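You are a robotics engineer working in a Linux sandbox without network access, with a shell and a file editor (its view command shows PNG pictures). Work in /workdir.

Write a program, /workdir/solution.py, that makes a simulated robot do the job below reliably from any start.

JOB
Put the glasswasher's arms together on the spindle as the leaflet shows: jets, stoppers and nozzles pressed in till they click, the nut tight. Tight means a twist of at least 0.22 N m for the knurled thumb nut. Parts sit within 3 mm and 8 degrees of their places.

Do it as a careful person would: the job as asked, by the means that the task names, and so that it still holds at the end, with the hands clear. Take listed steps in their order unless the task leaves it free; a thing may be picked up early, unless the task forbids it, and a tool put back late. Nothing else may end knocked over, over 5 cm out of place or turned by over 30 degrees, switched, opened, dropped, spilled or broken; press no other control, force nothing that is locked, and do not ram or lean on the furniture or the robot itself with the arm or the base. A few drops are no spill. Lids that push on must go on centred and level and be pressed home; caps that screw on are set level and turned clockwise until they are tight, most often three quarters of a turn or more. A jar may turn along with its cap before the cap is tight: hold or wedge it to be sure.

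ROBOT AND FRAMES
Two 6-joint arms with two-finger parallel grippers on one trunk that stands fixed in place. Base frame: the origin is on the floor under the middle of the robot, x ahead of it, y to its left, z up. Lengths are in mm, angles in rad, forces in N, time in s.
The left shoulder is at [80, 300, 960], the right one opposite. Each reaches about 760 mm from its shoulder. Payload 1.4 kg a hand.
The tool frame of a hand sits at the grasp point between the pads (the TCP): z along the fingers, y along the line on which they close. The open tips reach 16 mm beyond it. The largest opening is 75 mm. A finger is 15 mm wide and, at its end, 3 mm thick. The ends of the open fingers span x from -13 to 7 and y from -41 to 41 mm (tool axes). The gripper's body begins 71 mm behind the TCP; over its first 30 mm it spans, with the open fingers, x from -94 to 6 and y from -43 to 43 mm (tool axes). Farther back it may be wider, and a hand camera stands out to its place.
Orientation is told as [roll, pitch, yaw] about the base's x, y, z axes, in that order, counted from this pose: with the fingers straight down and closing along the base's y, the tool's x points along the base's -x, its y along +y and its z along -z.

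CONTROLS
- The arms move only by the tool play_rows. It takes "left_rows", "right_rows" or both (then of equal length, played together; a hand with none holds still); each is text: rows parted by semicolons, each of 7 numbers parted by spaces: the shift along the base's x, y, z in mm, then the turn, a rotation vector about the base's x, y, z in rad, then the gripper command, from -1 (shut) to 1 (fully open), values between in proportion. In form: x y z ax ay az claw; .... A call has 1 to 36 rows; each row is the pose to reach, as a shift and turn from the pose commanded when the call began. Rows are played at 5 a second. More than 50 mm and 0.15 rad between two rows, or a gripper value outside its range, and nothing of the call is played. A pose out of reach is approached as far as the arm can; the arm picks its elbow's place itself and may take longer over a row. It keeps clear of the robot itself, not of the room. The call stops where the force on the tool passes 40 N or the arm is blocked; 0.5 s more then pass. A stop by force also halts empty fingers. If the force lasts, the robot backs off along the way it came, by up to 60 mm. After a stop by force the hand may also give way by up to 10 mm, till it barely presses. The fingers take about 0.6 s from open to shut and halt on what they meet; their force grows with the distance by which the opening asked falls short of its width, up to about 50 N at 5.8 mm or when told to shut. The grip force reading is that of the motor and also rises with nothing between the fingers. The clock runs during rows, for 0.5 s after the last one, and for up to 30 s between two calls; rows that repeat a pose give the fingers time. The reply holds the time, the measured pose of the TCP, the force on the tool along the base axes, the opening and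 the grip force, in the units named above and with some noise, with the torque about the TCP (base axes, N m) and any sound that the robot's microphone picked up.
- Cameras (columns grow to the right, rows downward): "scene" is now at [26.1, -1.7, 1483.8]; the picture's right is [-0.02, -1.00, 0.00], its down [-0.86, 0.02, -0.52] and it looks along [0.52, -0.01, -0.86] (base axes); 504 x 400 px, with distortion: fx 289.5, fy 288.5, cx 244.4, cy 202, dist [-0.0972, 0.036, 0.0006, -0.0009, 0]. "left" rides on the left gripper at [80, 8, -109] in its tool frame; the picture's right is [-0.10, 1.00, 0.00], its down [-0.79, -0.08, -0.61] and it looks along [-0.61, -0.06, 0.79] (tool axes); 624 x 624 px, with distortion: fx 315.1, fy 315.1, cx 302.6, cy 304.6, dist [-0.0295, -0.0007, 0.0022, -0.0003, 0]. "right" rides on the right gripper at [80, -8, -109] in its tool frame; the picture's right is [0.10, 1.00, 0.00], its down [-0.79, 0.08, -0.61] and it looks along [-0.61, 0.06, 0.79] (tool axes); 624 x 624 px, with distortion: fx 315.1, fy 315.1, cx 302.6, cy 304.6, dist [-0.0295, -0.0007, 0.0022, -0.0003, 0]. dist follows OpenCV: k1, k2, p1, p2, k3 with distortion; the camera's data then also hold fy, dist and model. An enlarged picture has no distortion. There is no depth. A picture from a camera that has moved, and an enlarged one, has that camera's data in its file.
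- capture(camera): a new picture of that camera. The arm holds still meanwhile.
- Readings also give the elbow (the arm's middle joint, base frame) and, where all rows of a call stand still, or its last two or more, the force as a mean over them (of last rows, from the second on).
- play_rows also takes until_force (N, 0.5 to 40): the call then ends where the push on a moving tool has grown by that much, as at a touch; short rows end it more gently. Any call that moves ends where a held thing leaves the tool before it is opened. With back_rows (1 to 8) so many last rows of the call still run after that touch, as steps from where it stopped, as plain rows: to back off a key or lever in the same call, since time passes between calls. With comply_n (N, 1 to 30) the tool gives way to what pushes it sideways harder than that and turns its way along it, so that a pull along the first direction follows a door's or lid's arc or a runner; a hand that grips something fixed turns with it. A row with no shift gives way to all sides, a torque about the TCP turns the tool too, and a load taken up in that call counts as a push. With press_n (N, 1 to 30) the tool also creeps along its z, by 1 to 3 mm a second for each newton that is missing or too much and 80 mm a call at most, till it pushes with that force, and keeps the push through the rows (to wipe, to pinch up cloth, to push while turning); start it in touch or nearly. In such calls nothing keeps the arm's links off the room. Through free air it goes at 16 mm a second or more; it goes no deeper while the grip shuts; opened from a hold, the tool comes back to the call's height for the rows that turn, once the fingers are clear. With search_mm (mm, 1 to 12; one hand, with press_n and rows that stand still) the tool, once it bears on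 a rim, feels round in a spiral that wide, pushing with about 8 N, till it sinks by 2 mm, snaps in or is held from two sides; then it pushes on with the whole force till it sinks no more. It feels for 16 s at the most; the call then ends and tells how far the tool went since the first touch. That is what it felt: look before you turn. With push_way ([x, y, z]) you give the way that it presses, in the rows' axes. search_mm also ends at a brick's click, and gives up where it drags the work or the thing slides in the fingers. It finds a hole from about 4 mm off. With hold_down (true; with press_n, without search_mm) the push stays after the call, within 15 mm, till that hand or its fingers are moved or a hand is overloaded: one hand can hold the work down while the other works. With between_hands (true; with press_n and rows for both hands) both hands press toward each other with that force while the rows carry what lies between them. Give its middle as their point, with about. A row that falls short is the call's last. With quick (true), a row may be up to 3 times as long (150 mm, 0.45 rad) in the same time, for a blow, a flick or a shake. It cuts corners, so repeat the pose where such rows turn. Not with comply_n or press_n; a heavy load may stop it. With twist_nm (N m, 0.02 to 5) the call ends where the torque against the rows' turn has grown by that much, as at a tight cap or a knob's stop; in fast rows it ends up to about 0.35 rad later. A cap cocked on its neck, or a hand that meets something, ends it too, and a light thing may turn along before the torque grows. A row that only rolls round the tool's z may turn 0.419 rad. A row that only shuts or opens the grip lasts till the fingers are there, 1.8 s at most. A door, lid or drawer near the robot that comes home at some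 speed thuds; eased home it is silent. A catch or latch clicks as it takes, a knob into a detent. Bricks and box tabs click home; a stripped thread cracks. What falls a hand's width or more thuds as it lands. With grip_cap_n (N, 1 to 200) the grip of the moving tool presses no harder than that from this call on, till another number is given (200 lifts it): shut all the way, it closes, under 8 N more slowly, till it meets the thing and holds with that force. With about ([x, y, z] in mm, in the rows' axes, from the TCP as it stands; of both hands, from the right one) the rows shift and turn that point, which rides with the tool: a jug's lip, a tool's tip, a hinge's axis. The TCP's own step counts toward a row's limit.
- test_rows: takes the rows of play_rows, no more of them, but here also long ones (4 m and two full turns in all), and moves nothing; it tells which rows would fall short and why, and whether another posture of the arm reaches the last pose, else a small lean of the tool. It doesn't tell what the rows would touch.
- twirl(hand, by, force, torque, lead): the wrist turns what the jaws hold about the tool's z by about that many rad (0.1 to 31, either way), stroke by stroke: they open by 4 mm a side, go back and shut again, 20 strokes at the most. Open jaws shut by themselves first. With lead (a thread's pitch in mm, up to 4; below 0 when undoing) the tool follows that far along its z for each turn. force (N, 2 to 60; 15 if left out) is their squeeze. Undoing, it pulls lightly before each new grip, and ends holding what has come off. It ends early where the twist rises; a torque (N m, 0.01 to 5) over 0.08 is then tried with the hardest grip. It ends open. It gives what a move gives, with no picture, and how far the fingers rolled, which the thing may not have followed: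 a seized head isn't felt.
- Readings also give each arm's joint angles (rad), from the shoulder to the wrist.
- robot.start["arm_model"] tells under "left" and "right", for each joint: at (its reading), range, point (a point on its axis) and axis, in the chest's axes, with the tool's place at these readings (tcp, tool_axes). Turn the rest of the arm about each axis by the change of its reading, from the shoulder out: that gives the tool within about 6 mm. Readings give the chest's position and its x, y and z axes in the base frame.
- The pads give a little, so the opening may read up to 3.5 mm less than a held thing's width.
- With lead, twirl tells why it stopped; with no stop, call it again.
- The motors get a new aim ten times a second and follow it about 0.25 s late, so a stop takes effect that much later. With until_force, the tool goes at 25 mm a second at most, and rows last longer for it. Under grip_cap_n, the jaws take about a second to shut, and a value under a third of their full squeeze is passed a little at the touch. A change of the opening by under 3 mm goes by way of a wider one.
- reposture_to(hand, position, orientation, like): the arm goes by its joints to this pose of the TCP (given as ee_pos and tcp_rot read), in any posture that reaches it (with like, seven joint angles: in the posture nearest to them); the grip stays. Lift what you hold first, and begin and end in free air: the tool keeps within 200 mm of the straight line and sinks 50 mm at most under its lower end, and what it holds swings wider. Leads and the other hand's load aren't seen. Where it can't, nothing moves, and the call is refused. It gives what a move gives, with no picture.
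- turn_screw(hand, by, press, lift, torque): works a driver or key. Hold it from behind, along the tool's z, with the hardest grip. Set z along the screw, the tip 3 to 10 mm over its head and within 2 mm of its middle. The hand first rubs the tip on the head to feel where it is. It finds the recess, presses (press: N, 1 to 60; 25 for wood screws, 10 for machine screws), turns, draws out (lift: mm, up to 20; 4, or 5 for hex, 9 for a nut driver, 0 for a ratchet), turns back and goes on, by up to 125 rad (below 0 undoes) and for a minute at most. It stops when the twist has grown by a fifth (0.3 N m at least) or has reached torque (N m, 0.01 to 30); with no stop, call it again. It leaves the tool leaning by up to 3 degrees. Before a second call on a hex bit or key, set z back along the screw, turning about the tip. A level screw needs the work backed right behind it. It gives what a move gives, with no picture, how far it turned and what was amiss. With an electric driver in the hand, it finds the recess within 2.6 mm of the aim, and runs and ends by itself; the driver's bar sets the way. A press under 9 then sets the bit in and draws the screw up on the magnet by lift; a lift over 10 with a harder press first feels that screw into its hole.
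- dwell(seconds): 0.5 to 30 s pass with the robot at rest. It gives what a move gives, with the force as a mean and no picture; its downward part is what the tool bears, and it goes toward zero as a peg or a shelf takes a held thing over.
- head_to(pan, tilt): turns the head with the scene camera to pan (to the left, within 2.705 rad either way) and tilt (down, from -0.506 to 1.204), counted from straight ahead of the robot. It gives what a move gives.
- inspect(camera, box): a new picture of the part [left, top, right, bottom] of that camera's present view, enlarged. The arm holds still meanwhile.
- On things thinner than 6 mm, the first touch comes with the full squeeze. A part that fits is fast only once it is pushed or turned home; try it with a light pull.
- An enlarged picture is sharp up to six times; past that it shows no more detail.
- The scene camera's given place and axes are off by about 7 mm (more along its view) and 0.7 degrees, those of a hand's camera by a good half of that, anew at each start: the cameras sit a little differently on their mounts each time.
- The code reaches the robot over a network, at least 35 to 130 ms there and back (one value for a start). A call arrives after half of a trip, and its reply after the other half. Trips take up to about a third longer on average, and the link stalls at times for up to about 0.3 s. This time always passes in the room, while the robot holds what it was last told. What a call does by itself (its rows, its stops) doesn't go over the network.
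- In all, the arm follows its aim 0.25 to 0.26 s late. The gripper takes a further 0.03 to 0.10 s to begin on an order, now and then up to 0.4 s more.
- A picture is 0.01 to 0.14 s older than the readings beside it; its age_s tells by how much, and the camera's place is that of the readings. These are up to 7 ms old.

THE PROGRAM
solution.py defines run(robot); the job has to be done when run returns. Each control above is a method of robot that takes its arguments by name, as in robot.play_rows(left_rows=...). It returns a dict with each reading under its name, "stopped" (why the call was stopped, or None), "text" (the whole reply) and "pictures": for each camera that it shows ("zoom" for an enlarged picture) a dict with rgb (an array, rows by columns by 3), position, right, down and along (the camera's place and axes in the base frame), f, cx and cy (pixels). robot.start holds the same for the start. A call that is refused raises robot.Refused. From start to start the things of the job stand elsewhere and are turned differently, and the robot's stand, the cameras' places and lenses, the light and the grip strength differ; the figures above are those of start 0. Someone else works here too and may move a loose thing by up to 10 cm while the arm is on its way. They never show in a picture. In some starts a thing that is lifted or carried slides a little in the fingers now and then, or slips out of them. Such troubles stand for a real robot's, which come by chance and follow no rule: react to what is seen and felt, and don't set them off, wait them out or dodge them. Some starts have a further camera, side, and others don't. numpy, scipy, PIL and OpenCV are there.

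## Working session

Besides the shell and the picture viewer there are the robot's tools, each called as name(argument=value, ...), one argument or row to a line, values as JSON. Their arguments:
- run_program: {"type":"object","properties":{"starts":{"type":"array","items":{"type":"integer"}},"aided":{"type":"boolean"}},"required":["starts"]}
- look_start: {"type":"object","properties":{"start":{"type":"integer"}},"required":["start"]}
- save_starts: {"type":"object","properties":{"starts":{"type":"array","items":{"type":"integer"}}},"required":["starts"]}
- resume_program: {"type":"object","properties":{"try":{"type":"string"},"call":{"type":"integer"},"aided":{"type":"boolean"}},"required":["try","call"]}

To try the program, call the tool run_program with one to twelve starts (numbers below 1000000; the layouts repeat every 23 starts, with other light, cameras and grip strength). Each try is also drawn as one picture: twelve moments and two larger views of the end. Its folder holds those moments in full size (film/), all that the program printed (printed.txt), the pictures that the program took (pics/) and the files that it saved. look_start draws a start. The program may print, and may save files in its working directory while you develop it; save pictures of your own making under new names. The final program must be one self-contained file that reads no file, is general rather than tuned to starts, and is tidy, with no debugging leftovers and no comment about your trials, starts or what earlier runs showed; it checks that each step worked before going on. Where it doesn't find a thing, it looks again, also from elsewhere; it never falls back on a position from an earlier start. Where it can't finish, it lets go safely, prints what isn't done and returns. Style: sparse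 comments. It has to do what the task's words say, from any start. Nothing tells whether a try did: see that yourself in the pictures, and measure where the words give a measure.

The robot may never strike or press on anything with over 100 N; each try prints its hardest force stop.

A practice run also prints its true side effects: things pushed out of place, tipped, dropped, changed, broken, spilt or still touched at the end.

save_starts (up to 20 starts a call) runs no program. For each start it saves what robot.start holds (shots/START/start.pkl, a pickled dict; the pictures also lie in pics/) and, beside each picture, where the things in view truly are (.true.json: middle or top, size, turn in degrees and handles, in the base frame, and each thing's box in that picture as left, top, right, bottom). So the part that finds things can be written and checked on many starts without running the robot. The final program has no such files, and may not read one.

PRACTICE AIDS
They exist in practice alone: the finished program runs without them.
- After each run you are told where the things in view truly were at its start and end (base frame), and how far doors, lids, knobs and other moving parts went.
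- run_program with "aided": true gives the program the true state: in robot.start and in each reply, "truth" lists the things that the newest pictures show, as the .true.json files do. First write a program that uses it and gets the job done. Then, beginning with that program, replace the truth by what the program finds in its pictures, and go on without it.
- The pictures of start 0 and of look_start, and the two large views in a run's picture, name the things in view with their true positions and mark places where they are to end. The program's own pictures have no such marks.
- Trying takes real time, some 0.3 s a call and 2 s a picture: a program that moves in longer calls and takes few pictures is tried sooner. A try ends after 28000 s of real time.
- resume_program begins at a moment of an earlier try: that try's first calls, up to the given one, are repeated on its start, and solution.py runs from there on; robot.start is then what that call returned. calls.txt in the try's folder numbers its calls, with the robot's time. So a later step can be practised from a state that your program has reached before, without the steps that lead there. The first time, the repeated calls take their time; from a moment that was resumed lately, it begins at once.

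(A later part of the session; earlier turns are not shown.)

```bash
cd /workdir; ls -la . src dev; wc -l src/*.py
```

```text
.:
total 40
drwxr-xr-x  8 agent agent 4096 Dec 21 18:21 .
drwxr-xr-x 22 root  root  4096 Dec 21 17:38 ..
drwxr-xr-x  3 agent agent 4096 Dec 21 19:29 dev
drwxr-xr-x  2 agent agent 4096 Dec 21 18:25 pics
drwxr-xr-x 27 agent agent 4096 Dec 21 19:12 runs
drwxr-xr-x 22 agent agent 4096 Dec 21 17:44 shots
-rw-r--r--  1 agent agent 3885 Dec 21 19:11 solution.py
drwxr-xr-x  2 agent agent 4096 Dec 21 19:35 src
drwxr-xr-x  3 agent agent 4096 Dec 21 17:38 start0

dev:
total 29748
drwxr-xr-x 3 agent agent     4096 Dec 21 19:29 .
drwxr-xr-x 8 agent agent     4096 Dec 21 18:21 ..
drwxr-xr-x 2 agent agent     4096 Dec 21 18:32 __pycache__
-rw-r--r-- 1 agent agent     2712 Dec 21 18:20 ard.py
-rw-r--r-- 1 agent agent     1996 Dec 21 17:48 base.py
-rw-r--r-- 1 agent agent 30399292 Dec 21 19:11 c0.pkl
-rw-r--r-- 1 agent agent     2237 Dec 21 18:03 fit.py
-rw-r--r-- 1 agent agent     1270 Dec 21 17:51 kin.py
-rw-r--r-- 1 agent agent     1752 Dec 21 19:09 lib.py
-rw-r--r-- 1 agent agent     2970 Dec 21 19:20 measure.py
-rw-r--r-- 1 agent agent      729 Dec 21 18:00 mont.py
-rw-r--r-- 1 agent agent     6997 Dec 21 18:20 sfm.py
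-rw-r--r-- 1 agent agent     1802 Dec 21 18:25 t_cal.py
-rw-r--r-- 1 agent agent     1705 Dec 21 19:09 t_cal2.py
-rw-r--r-- 1 agent agent     1988 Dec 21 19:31 t_find.py

src:
total 100
drwxr-xr-x 2 agent agent 4096 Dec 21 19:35 .
drwxr-xr-x 8 agent agent 4096 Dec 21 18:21 ..
-rw-r--r-- 1 agent agent 5035 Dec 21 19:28 a_geometry.py
-rw-r--r-- 1 agent agent 6663 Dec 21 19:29 b_kinematics.py
-rw-r--r-- 1 agent agent 3472 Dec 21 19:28 c_shapes.py
-rw-r--r-- 1 agent agent 5412 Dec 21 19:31 d_models.py
-rw-r--r-- 1 agent agent 7503 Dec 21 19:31 e_edges.py
-rw-r--r-- 1 agent agent 9420 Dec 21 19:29 f_calibration.py
-rw-r--r-- 1 agent agent 7213 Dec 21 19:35 g_arm.py
-rw-r--r-- 1 agent agent 3485 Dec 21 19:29 h_scene.py
-rw-r--r-- 1 agent agent 8924 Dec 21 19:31 i_finding.py
-rw-r--r-- 1 agent agent 5241 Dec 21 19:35 j_hand.py
-rw-r--r-- 1 agent agent 8754 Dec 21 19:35 k_plans.py
  165 src/a_geometry.py
  136 src/b_kinematics.py
   72 src/c_shapes.py
   95 src/d_models.py
  143 src/e_edges.py
  170 src/f_calibration.py
  147 src/g_arm.py
   81 src/h_scene.py
  168 src/i_finding.py
  108 src/j_hand.py
  178 src/k_plans.py
 1463 total
```

```bash
cd /workdir; cat src/a_geometry.py src/b_kinematics.py src/c_shapes.py src/d_models.py
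```

```text
"""Assembles the glasswasher's wash and rinse arms on their spindle.

The hand cameras survey the table and calibrate both arms. Each part is then
measured closely, gripped, measured again in the hand, fitted and checked.
Lengths are in mm and angles in rad.
"""
from copy import copy
from functools import cached_property, lru_cache

import cv2
import numpy as np
from scipy import ndimage, sparse
from scipy.sparse.csgraph import connected_components
from scipy.spatial import ConvexHull
from scipy.spatial.transform import Rotation

DEG = np.pi / 180
UP = np.array([0., 0., 1.])
TOOL_DOWN = np.diag([-1., 1., -1.])
TABLE = 740.  # the calibration shifts the frame until the table top lies here
SIDES = {"right": -1, "left": 1}
JOINTS = [0, 1, 3, 4, 5, 6]


class Trouble(Exception):
    """A step did not work out."""


def vec(*values):
    return np.array(values, float)


def norm(v):
    return np.linalg.norm(v, axis=-1)


def unit(v):
    return v / np.maximum(norm(v), 1e-12)[..., None]


def wrap(angle, period=2 * np.pi):
    return (angle + period / 2) % period - period / 2


def skew(v):
    x, y, z = np.moveaxis(np.asarray(v, float), -1, 0)
    o = 0 * x
    return np.stack([o, -z, y, z, o, -x, -y, x, o], -1).reshape(x.shape + (3, 3))


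def turn(v):
    return cv2.Rodrigues(np.asarray(v, float))[0]


def turn_of(matrix):
    return Rotation.from_matrix(matrix).as_rotvec()


def nearest_rotation(matrix):
    u, _, vt = np.linalg.svd(matrix)
    return u @ vt


def frame(rotation=None, position=(0, 0, 0)):
    pose = np.eye(4)
    if rotation is not None:
        pose[:3, :3] = rotation
    pose[:3, 3] = position
    return pose


def level(position, yaw=0.):
    return frame(turn(yaw * UP), position)


def yaw_of(pose):
    return np.arctan2(pose[1, 0], pose[0, 0])


def inverse(pose):
    return frame(pose[:3, :3].T, -pose[:3, 3] @ pose[:3, :3])


def apply(pose, points):
    return np.asarray(points, float) @ pose[:3, :3].T + pose[:3, 3]


def moved(pose, shift=(0, 0, 0), rotation=(0, 0, 0)):
    return frame(turn(rotation) @ pose[:3, :3], pose[:3, 3] + shift)


def gap(pose, origin):
    """Shift and rotation vector that lead from origin to pose."""
    return np.r_[pose[:3, 3] - origin[:3, 3], turn_of(pose[:3, :3] @ origin[:3, :3].T)]


def tool_axes(heading, lean):
    """Fingers close level; with lean > 0 they point forward along the heading."""
    return turn(heading * UP) @ turn([0, -lean, 0]) @ TOOL_DOWN


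def tip_onto(a, b):
    """Smallest rotation that takes direction a to b."""
    axis = np.cross(a, b)
    if norm(axis) < 1e-9:
        return np.eye(3) if a @ b > 0 else turn(np.pi * unit(np.cross(a, [.6, .8, .1])))
    return turn(unit(axis) * np.arctan2(norm(axis), a @ b))


def tilt_of(pose):
    return np.arccos(np.clip(pose[2, 2], -1, 1))


class Picture:
    """A hand camera's picture; pose is the best estimate of the camera's true pose."""

    def __init__(self, data, side, joints, play, opening):
        self.rgb = np.asarray(data["rgb"], np.uint8)
        self.side, self.joints, self.play, self.opening = side, joints, play, opening
        self.f = data["f"]
        self.matrix = np.array([[self.f, 0, data["cx"]], [0, data.get("fy", self.f), data["cy"]], [0, 0, 1.]])
        self.dist = np.array(data.get("dist", np.zeros(5)), float)
        axes = nearest_rotation(np.c_[data["right"], data["down"], data["along"]])
        self.read = frame(axes, data["position"])
        self.pose = self.read.copy()
        self.tool = None
        self.size = vec(self.rgb.shape[1], self.rgb.shape[0])

    @property
    def eye(self):
        return self.pose[:3, 3]

    def local(self, points):
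        return (np.asarray(points, float) - self.eye) @ self.pose[:3, :3]

    def project(self, points):
        p = self.local(points)
        depth = np.maximum(p[..., 2], 1.)
        x, y = np.clip(p[..., 0] / depth, -2, 2), np.clip(p[..., 1] / depth, -2, 2)
        if self.dist.any():
            k1, k2, p1, p2, k3 = self.dist
            r2 = x * x + y * y
            s = 1 + r2 * (k1 + r2 * (k2 + r2 * k3))
            x, y = (x * s + 2 * p1 * x * y + p2 * (r2 + 2 * x * x),
                    y * s + 2 * p2 * x * y + p1 * (r2 + 2 * y * y))
        k = self.matrix
        return np.stack([x * k[0, 0] + k[0, 2], y * k[1, 1] + k[1, 2]], -1)

    def normalise(self, pixels):
        pixels = np.asarray(pixels, float).reshape(-1, 1, 2)
        return cv2.undistortPoints(pixels, self.matrix, self.dist).reshape(-1, 2)

    def rays(self, pixels):
        xy = self.normalise(pixels)
        return unit(np.c_[xy, np.ones(len(xy))]) @ self.pose[:3, :3].T

    def shows(self, pixels, margin=2):
        return ((pixels >= margin) & (pixels <= self.size - 1 - margin)).all(-1)


def sample(image, pixels):
    pixels = np.asarray(pixels, np.float32)
    flat = pixels.reshape(-1, pixels.shape[-2], 2)
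    values = cv2.remap(image, flat, None, cv2.INTER_LINEAR, borderMode=cv2.BORDER_REPLICATE)
    return values.reshape(pixels.shape[:-1] + image.shape[2:])


class Chain:
    """An arm's kinematics as the motors tell it, and a fitted model of the true arm."""

    HOME = vec(0, 0, np.pi / 2, np.pi / 2, np.pi / 2, 0)
    # Errors: a shift and turn before each joint, the camera's mount, sag, and each joint's play.
    MEAN = np.r_[0, 0, 0, 0, -.85 * DEG, 0, 0, 0, 0, 0, .3 * DEG, 0, np.zeros(30),
                 vec(.03, .01, .48, .9) * DEG, vec(-.17, -.05, -.01, -.05, -.09, -.08) * DEG]
    SPREAD = np.r_[(np.array([[10, 5, 3, .15, .45, .35], [.4, .3, .5, .1, .45, .1], [.4, .3, .5, .1, .4, .1],
                              [.6, .3, .4, .1, 2.6, .1], [.3, .3, .4, 1.5, .1, .1], [.3, .3, .5, .5, .1, 2.9],
                              [2.8, 2.8, 2.6, .3, .3, .3]]) * [1, 1, 1, DEG, DEG, DEG]).ravel(),
                   vec(.02, .02, .15, .25) * DEG, np.full(6, .03 * DEG)]

    def __init__(self, model, chest):
        self.at = np.array(model["at"])[JOINTS]
        self.limits = np.array(model["range"])[JOINTS]
        self.points = np.array(model["point"])[JOINTS] + chest
        self.axes = unit(np.array(model["axis"])[JOINTS])
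        self.tool = frame(nearest_rotation(np.array(model["tool_axes"]).T), np.array(model["tcp"]) + chest)
        self.tool, self.axes, self.points = self.walk(self.HOME)[:3]
        self.at = self.HOME
        self.shoulder = self.points[0]
        self.errors = self.MEAN.copy()
        self.grip = np.eye(4)  # the fingers' true frame within the flange's tool frame

    def walk(self, q, links=None):
        rotation, shift = np.eye(3), np.zeros(3)
        axes, points, frames = [], [], []
        for j in range(6):
            p = self.points[j]
            frames.append(rotation)
            if links is not None:
                step = turn(links[j, 3:])
                shift = shift + rotation @ (links[j, :3] + p - step @ p)
                rotation = rotation @ step
            axes.append(rotation @ self.axes[j])
            points.append(rotation @ p + shift)
            step = turn(self.axes[j] * (q[j] - self.at[j]))
            shift = shift + rotation @ (p - step @ p)
            rotation = rotation @ step
        return frame(rotation, shift) @ self.tool, np.array(axes), np.array(points), frames

    def forward(self, q):
        return self.walk(q)[0]

    def weight_moments(self, q):
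        tool, axes, p, _ = self.walk(q)
        masses = [(1, 1.4, (p[1] + p[2]) / 2), (2, 1.1, (p[2] + p[3]) / 2), (4, .8, (p[3] + p[5]) / 2),
                  (5, .9, apply(tool, [-44, 0, -110]))]
        moments = np.zeros(6)
        for last, mass, centre in masses:
            lever = centre - p[:last + 1]
            moments[:last + 1] += mass * 9.81e-3 * (axes[:last + 1, 1] * lever[:, 0] - axes[:last + 1, 0] * lever[:, 1])
        return moments[1:5]

    def true_walk(self, q, play):
        bent = q + self.errors[46:] * play
        bent[1:5] += self.errors[42:46] * self.weight_moments(q)
        return self.walk(bent, self.errors[:36].reshape(6, 6))

    def true_tool(self, q, play=0.):
        return self.true_walk(q, play)[0] @ self.grip

    def true_camera(self, picture):
        """The camera's true pose and its derivatives by the errors."""
        q = picture.joints
        tool, axes, points, frames = self.true_walk(q, picture.play)
        mount = inverse(self.forward(q)) @ picture.read
        pose = tool @ moved(mount, self.errors[36:39], self.errors[39:42])
        blocks = []
        for axes_j, origin in zip(frames + [tool[:3, :3]], [*points, pose[:3, 3]]):
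            blocks.append(np.block([[axes_j, skew(origin - pose[:3, 3]) @ axes_j], [np.zeros((3, 3)), axes_j]]))
        by_joint = np.c_[np.cross(axes, pose[:3, 3] - points), axes].T
        blocks += [by_joint[:, 1:5] * self.weight_moments(q), by_joint * picture.play]
        return pose, np.hstack(blocks)

    def place(self, picture):
        picture.pose = self.true_camera(picture)[0]
        picture.tool = self.true_tool(picture.joints, picture.play)

    def rebase(self, change):
        """Carries the whole true arm along with a change of the world's frame."""
        pivot = self.points[0]
        self.errors[:3] = apply(change, pivot + self.errors[:3]) - pivot
        self.errors[3:6] = turn_of(change[:3, :3] @ turn(self.errors[3:6]))

    def angles(self, pose):
        """Closed-form angles of the elbow-up posture for an ideal arm, or None."""
        p = self.points
        offset = apply(inverse(self.tool), [p[5, 0], p[5, 1], p[4, 2]])
        wrist = apply(pose, offset) - self.shoulder
        bearing = np.arctan2(wrist[1], wrist[0])
        axes = turn(-bearing * UP) @ pose[:3, :3]
        pitch = np.arctan2(axes[0, 2], -axes[2, 2])
        drop = p[3, 2] - p[4, 2]
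        u = norm(wrist[:2]) - drop * np.sin(pitch) - (p[1, 0] - p[0, 0])
        v = wrist[2] + drop * np.cos(pitch) - (p[1, 2] - p[0, 2])
        upper, fore = norm(p[2] - p[1]), norm(p[3] - p[2])
        bend = (u * u + v * v - upper ** 2 - fore ** 2) / (2 * upper * fore)
        if abs(bend) > 1.06:
            return None
        bend = np.arccos(np.clip(bend, -1, 1))
        shoulder = np.arctan2(u, v) - np.arctan2(fore * np.sin(bend), upper + fore * np.cos(bend))
        elbow = bend + np.arcsin((p[3, 2] - p[2, 2]) / fore)
        across = np.arcsin(np.clip(axes[1, 2], -1, 1))
        rest = turn([-across, 0, 0]) @ turn([0, pitch, 0]) @ axes
        signs = np.sign(self.axes.sum(1))
        return vec(bearing * signs[0], shoulder, elbow, np.pi - pitch - shoulder - elbow,
                   np.pi / 2 + across * signs[4], np.arctan2(-rest[0, 1], rest[1, 1]) * signs[5])

    def solve(self, pose, forward=None):
        """Angles at which the given forward map, by default the motors' own, yields the pose."""
        forward = forward or self.forward
        aim = pose
        for _ in range(8):
            q = self.angles(aim)
            if q is None:
                return None
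            miss = inverse(forward(q)) @ pose
            if norm(miss[:3, 3]) < .03 and np.trace(miss) > 4 - 1e-7:
                return q
            aim = aim @ miss
        return q if norm(miss[:3, 3]) < .5 else None

    def room(self, q):
        """Least distance of any joint from its end or from the stretched elbow."""
        return min((q - self.limits[:, 0]).min(), (self.limits[:, 1] - q).min(), q[2] - .45)

    def reach(self, pose, margin=.04):
        """Motor angles that bring the true tool to the pose, or None."""
        q = self.angles(pose)
        if q is None or self.room(q) < -.3:
            return None
        q = self.solve(pose, self.true_tool)
        return q if q is not None and self.room(q) >= margin else None


class Solid:
    """A convex piece of a thing, with the circles on it that show as edges."""

    def __init__(self, points, colour, rims=()):
        self.points, self.colour, self.rims = np.asarray(points, float), colour, rims
        self.planes = np.unique(ConvexHull(self.points).equations.round(5), axis=0)
        self.low, self.high = self.points.min(0), self.points.max(0)
        self.centre = (self.low + self.high) / 2
        self.radius = norm(self.points - self.centre).max()
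        self.round = False

    def crossing(self, eye, points):
        """Where each ray from the eye enters the solid (1 at the point itself); inf for a miss."""
        rays = points - eye
        entry = np.full(len(points), np.inf)
        reach = rays @ (self.centre - eye)
        near = (norm(self.centre - eye) ** 2 - self.radius ** 2) * (rays * rays).sum(1) < reach * reach
        if near.any():
            slope = rays[near] @ self.planes[:, :3].T
            t = -(self.planes[:, :3] @ eye + self.planes[:, 3]) / np.where(np.abs(slope) < 1e-9, 1e-9, slope)
            first, last = np.where(slope < 0, t, -np.inf).max(1), np.where(slope >= 0, t, np.inf).min(1)
            entry[near] = np.where((first < last) & (last > 0), first, np.inf)
        return entry

    def distance(self, points):
        """Each point's distance from the box or upright cylinder round the solid; negative inside."""
        off, half = points - self.centre, (self.high - self.low) / 2
        if self.round:
            off, half = np.c_[np.hypot(off[:, 0], off[:, 1]), off[:, 2]], half[1:]
        beyond = np.abs(off) - half
        return norm(np.maximum(beyond, 0)) + np.minimum(beyond.max(1), 0)

    def skin(self, spacing):
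        """Points all over the surface."""
        points = []
        for a, b, c in self.points[ConvexHull(self.points).simplices]:
            count = int(max(norm(a - b), norm(b - c), norm(c - a)) / spacing * 1.5) + 1
            u, v = np.array([(i, j) for i in range(count + 1) for j in range(count + 1 - i)]).T / count
            points.append(a + u[:, None] * (b - a) + v[:, None] * (c - a))
        points = np.vstack(points)
        points = points[np.argsort(-norm(points - self.centre))]
        return points[np.unique(np.floor(points / spacing), axis=0, return_index=True)[1]]


def circle(radius, z, x=0., y=0., count=40):
    angles = np.arange(count) * 2 * np.pi / count
    return np.c_[x + radius * np.cos(angles), y + radius * np.sin(angles), np.full(count, z)]


def lathe(profile, colour, x=0., y=0., rims=()):
    """A solid of revolution from (radius, height) pairs; rims are such pairs too."""
    solid = Solid(np.vstack([circle(r, z, x, y) for r, z in profile]), colour, [(r, z, x, y) for r, z in rims])
    solid.round = True
    return solid


def disc(radius, low, high, colour, x=0., rims=(), bevel=.6):
    profile = [(radius - bevel, low), (radius, low + bevel), (radius, high - bevel), (radius - bevel, high)]
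    return lathe(profile, colour, x, rims=rims)


def box(xs, ys, zs, colour):
    return Solid([(x, y, z) for x in xs for y in ys for z in zs], colour)


def bar(corners, low, high, bevel, colour):
    """A prism with bevelled edges; corners outline a quarter of it."""
    levels = [(low, bevel), (low + bevel, 0), (high - bevel, 0), (high, bevel)]
    return Solid([((x - cut) * i, (y - cut) * j, z) for x, y in corners for i in (-1, 1) for j in (-1, 1)
                  for z, cut in levels], colour)


@lru_cache(64)
def gripper_at(opening):
    waist = [(6, 0, -10.5), (6, 8.1, -10.5), (-24, 0, -10.5), (-32, 5.5, -10.5)]
    tip = [(6, 0, 16), (6, 2.8, 16.4), (-5.3, 0, 16), (-9, 2.8, 15.5), (-18, 0, 1), *waist]
    blade = [(6, 0, -52), (6, 25, -52), (-50, 0, -52), (-94, 22, -52), (-62, 12, -32), *waist]
    root = [(x, y, z) for x in (-94, 6) for y in (3, 26) for z in (-50, -69)]
    solids = [Solid((np.array(piece) + [0, opening / 2, 0]) * [1, side, 1], "black")
              for piece in (tip, blade, root) for side in (-1, 1)]
    camera = box((-12, 12), (-20, 20), (-12, 12), None).points @ turn([0, 37.7 * DEG, 0]) + [87, 0, -118.5]
    return solids + [box((-94, 7), (-43, 43), (-61, -88), None), box((-94, -70), (-43, 43), (-88, -110), None),
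                     lathe([(30, -88), (30, -185)], None, x=-44), box((-20, 85), (-12, 12), (-116, -129), None),
                     Solid(camera, None)]


def gripper(opening):
    """The gripper's pieces in the tool frame: fingertips, blades, roots, body, and last the camera."""
    return gripper_at(round(opening * 5) / 5)


@lru_cache(1)
def gripper_skin():
    """Points on the shut gripper, the way each moves as it opens, and the berth each is given."""
    pieces = zip(gripper(0), [2.5] * 2 + [7] * 2 + [11] * 7, [-1, 1] * 3 + [0] * 5)
    skins = [(solid.skin(spacing), way) for solid, spacing, way in pieces]
    points = np.vstack([skin for skin, _ in skins])
    ways = np.concatenate([np.full(len(skin), way) for skin, way in skins])
    return points, ways[:, None] * vec(0, .5, 0), np.clip((4 - points[:, 2]) / 15, 0, 4)


class Kind:
    """A kind of thing. Its frame stands on its foot; a long thing lies along x."""

    def __init__(self, name, colour, solids, count=1, waist=None, stem=0., sockets=()):
        self.name, self.colour, self.solids, self.count = name, colour, solids, count
        self.waist, self.stem, self.sockets = waist, stem, sockets  # waist: the heights fit to be gripped
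        points = np.vstack([solid.points for solid in solids])
        self.height, self.radius = points[:, 2].max(), norm(points[:, :2]).max()
        self.centre, self.half = (points.max(0) + points.min(0)) / 2, np.ptp(points, axis=0) / 2
        self.round = self.radius < 20

    @cached_property
    def skin(self):
        return np.vstack([solid.skin(4 if self.round else 7) for solid in self.solids])


def plug(name, colour, count, stem, shoulder, profile):
    peg = lathe([(stem - .7, 0), (stem, .7), (stem, shoulder + .4)], colour)
    body = lathe([(profile[0][0] - .6, shoulder), (profile[0][0], shoulder + .6), *profile], colour)
    return Kind(name, colour, [peg, body], count, (shoulder + .6, profile[0][1]), shoulder)


def wash_arm():
    sockets = [(side * x, 26.) for x in (50, 83, 116, 149) for side in (-1, 1)]
    rings = [disc(*((11.2, 17, z) if abs(x) > 140 else (9.4, 17, z)), "grey", x,
                  [(6.7 if abs(x) > 140 else 4.95, z - 1.4)]) for x, z in sockets]
    return Kind("wash arm", "grey", [bar([(139, 17), (167, 12)], 0, 18, 1.2, "grey"),
                                     disc(22, 0, 22, "grey", rims=[(6.6, 20.5)]), *rings], waist=(1, 17), sockets=sockets)


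def rinse_arm():
    sockets = [(side * x, 23.) for x in (60.5, 116) for side in (-1, 1)]
    rings = [disc(7, 15, z, "", x, [(4, z - 1.4)]) for x, z in sockets]
    return Kind("rinse arm", "grey", [bar([(135, 6.7)], 2, 16, 1, ""), disc(17, 0, 18, "", rims=[(6.7, 16.5)]), *rings],
                waist=(3, 15), sockets=sockets)


def stand():
    solids = [bar([(30, 150)], 0, 5, 1.5, "grey"), bar([(115, 30)], 0, 5, 1.5, "grey"), disc(22, 4, 19.5, ""),
              lathe([(6, 19), (6, 110.5)], ""), lathe([(4.95, 110), (4.95, 129), (4, 130)], "")]
    for order, at, half, seat in (([1, 0, 2], 133, 22.7, 30.5), ([0, 1, 2], 88, 12.75, 85.8)):
        horn = [(half, seat), (half - 4.8, seat), (half - 4.8, seat + 5.5), (half - 1.5, seat + 11), (half, seat + 11)]
        block = [(y, z) for y in (-half, half) for z in (5, seat)]
        for outline in (block, horn, [(-y, z) for y, z in horn]):
            solids += [Solid(np.array([(side * at + x, y, z) for x in (-4.8, 4.8) for y, z in outline])[:, order], "black")
                       for side in (-1, 1)]
    bolts = [lathe([(5, 4), (5, 8)], None, x, y) for x, y in ((55, 0), (-55, 0), (0, 70), (0, -70))]
    return Kind("stand", "grey", solids + bolts)


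BLUE = plug("blue jet", "blue", 4, 4.7, 6.6, [(8, 17), (5, 21.1)])
YELLOW = plug("yellow jet", "yellow", 2, 4.7, 6.6, [(8, 17), (5, 21.1)])
NOZZLE = plug("nozzle", "red", 4, 3.65, 6, [(7, 16.2), (3.6, 21)])
STOPPER = plug("stopper", "black", 2, 6.45, 7, [(10.45, 17.2), (9, 18.8)])
BUSH = Kind("bush", "white", [disc(16, 0, 12, "white", rims=[(6.5, 10.6)])], 2, (.6, 11.4))
SLEEVE = Kind("sleeve", "green", [disc(12.5, 0, 30, "green", rims=[(6.5, 28.6)])], 1, (.6, 29.4))
NUT = Kind("nut", "grey", [disc(17.3, 5, 18, "", rims=[(5.3, 17.5), (17.1, 17.9)], bevel=.2),
                           lathe([(9, 0), (9, 5.2)], None)], 1, (5, 18))
WASH, RINSE, STAND = wash_arm(), rinse_arm(), stand()
RACK = Kind("rack", "white", [box((-80, 80), (-100, 100), (1.5, 20), "grey")])
LEAFLET = Kind("leaflet", "white", [box((0, 4), (-212, 212), (0, 300), "grey")])
LEAFLET_LEAN = frame(turn([0, 30 * DEG, 0]))
PLATFORM = Kind("platform", None, [box((-300, 175), (-440, 440), (0, 865), None)])
SPINDLE_TOP = 130.
```

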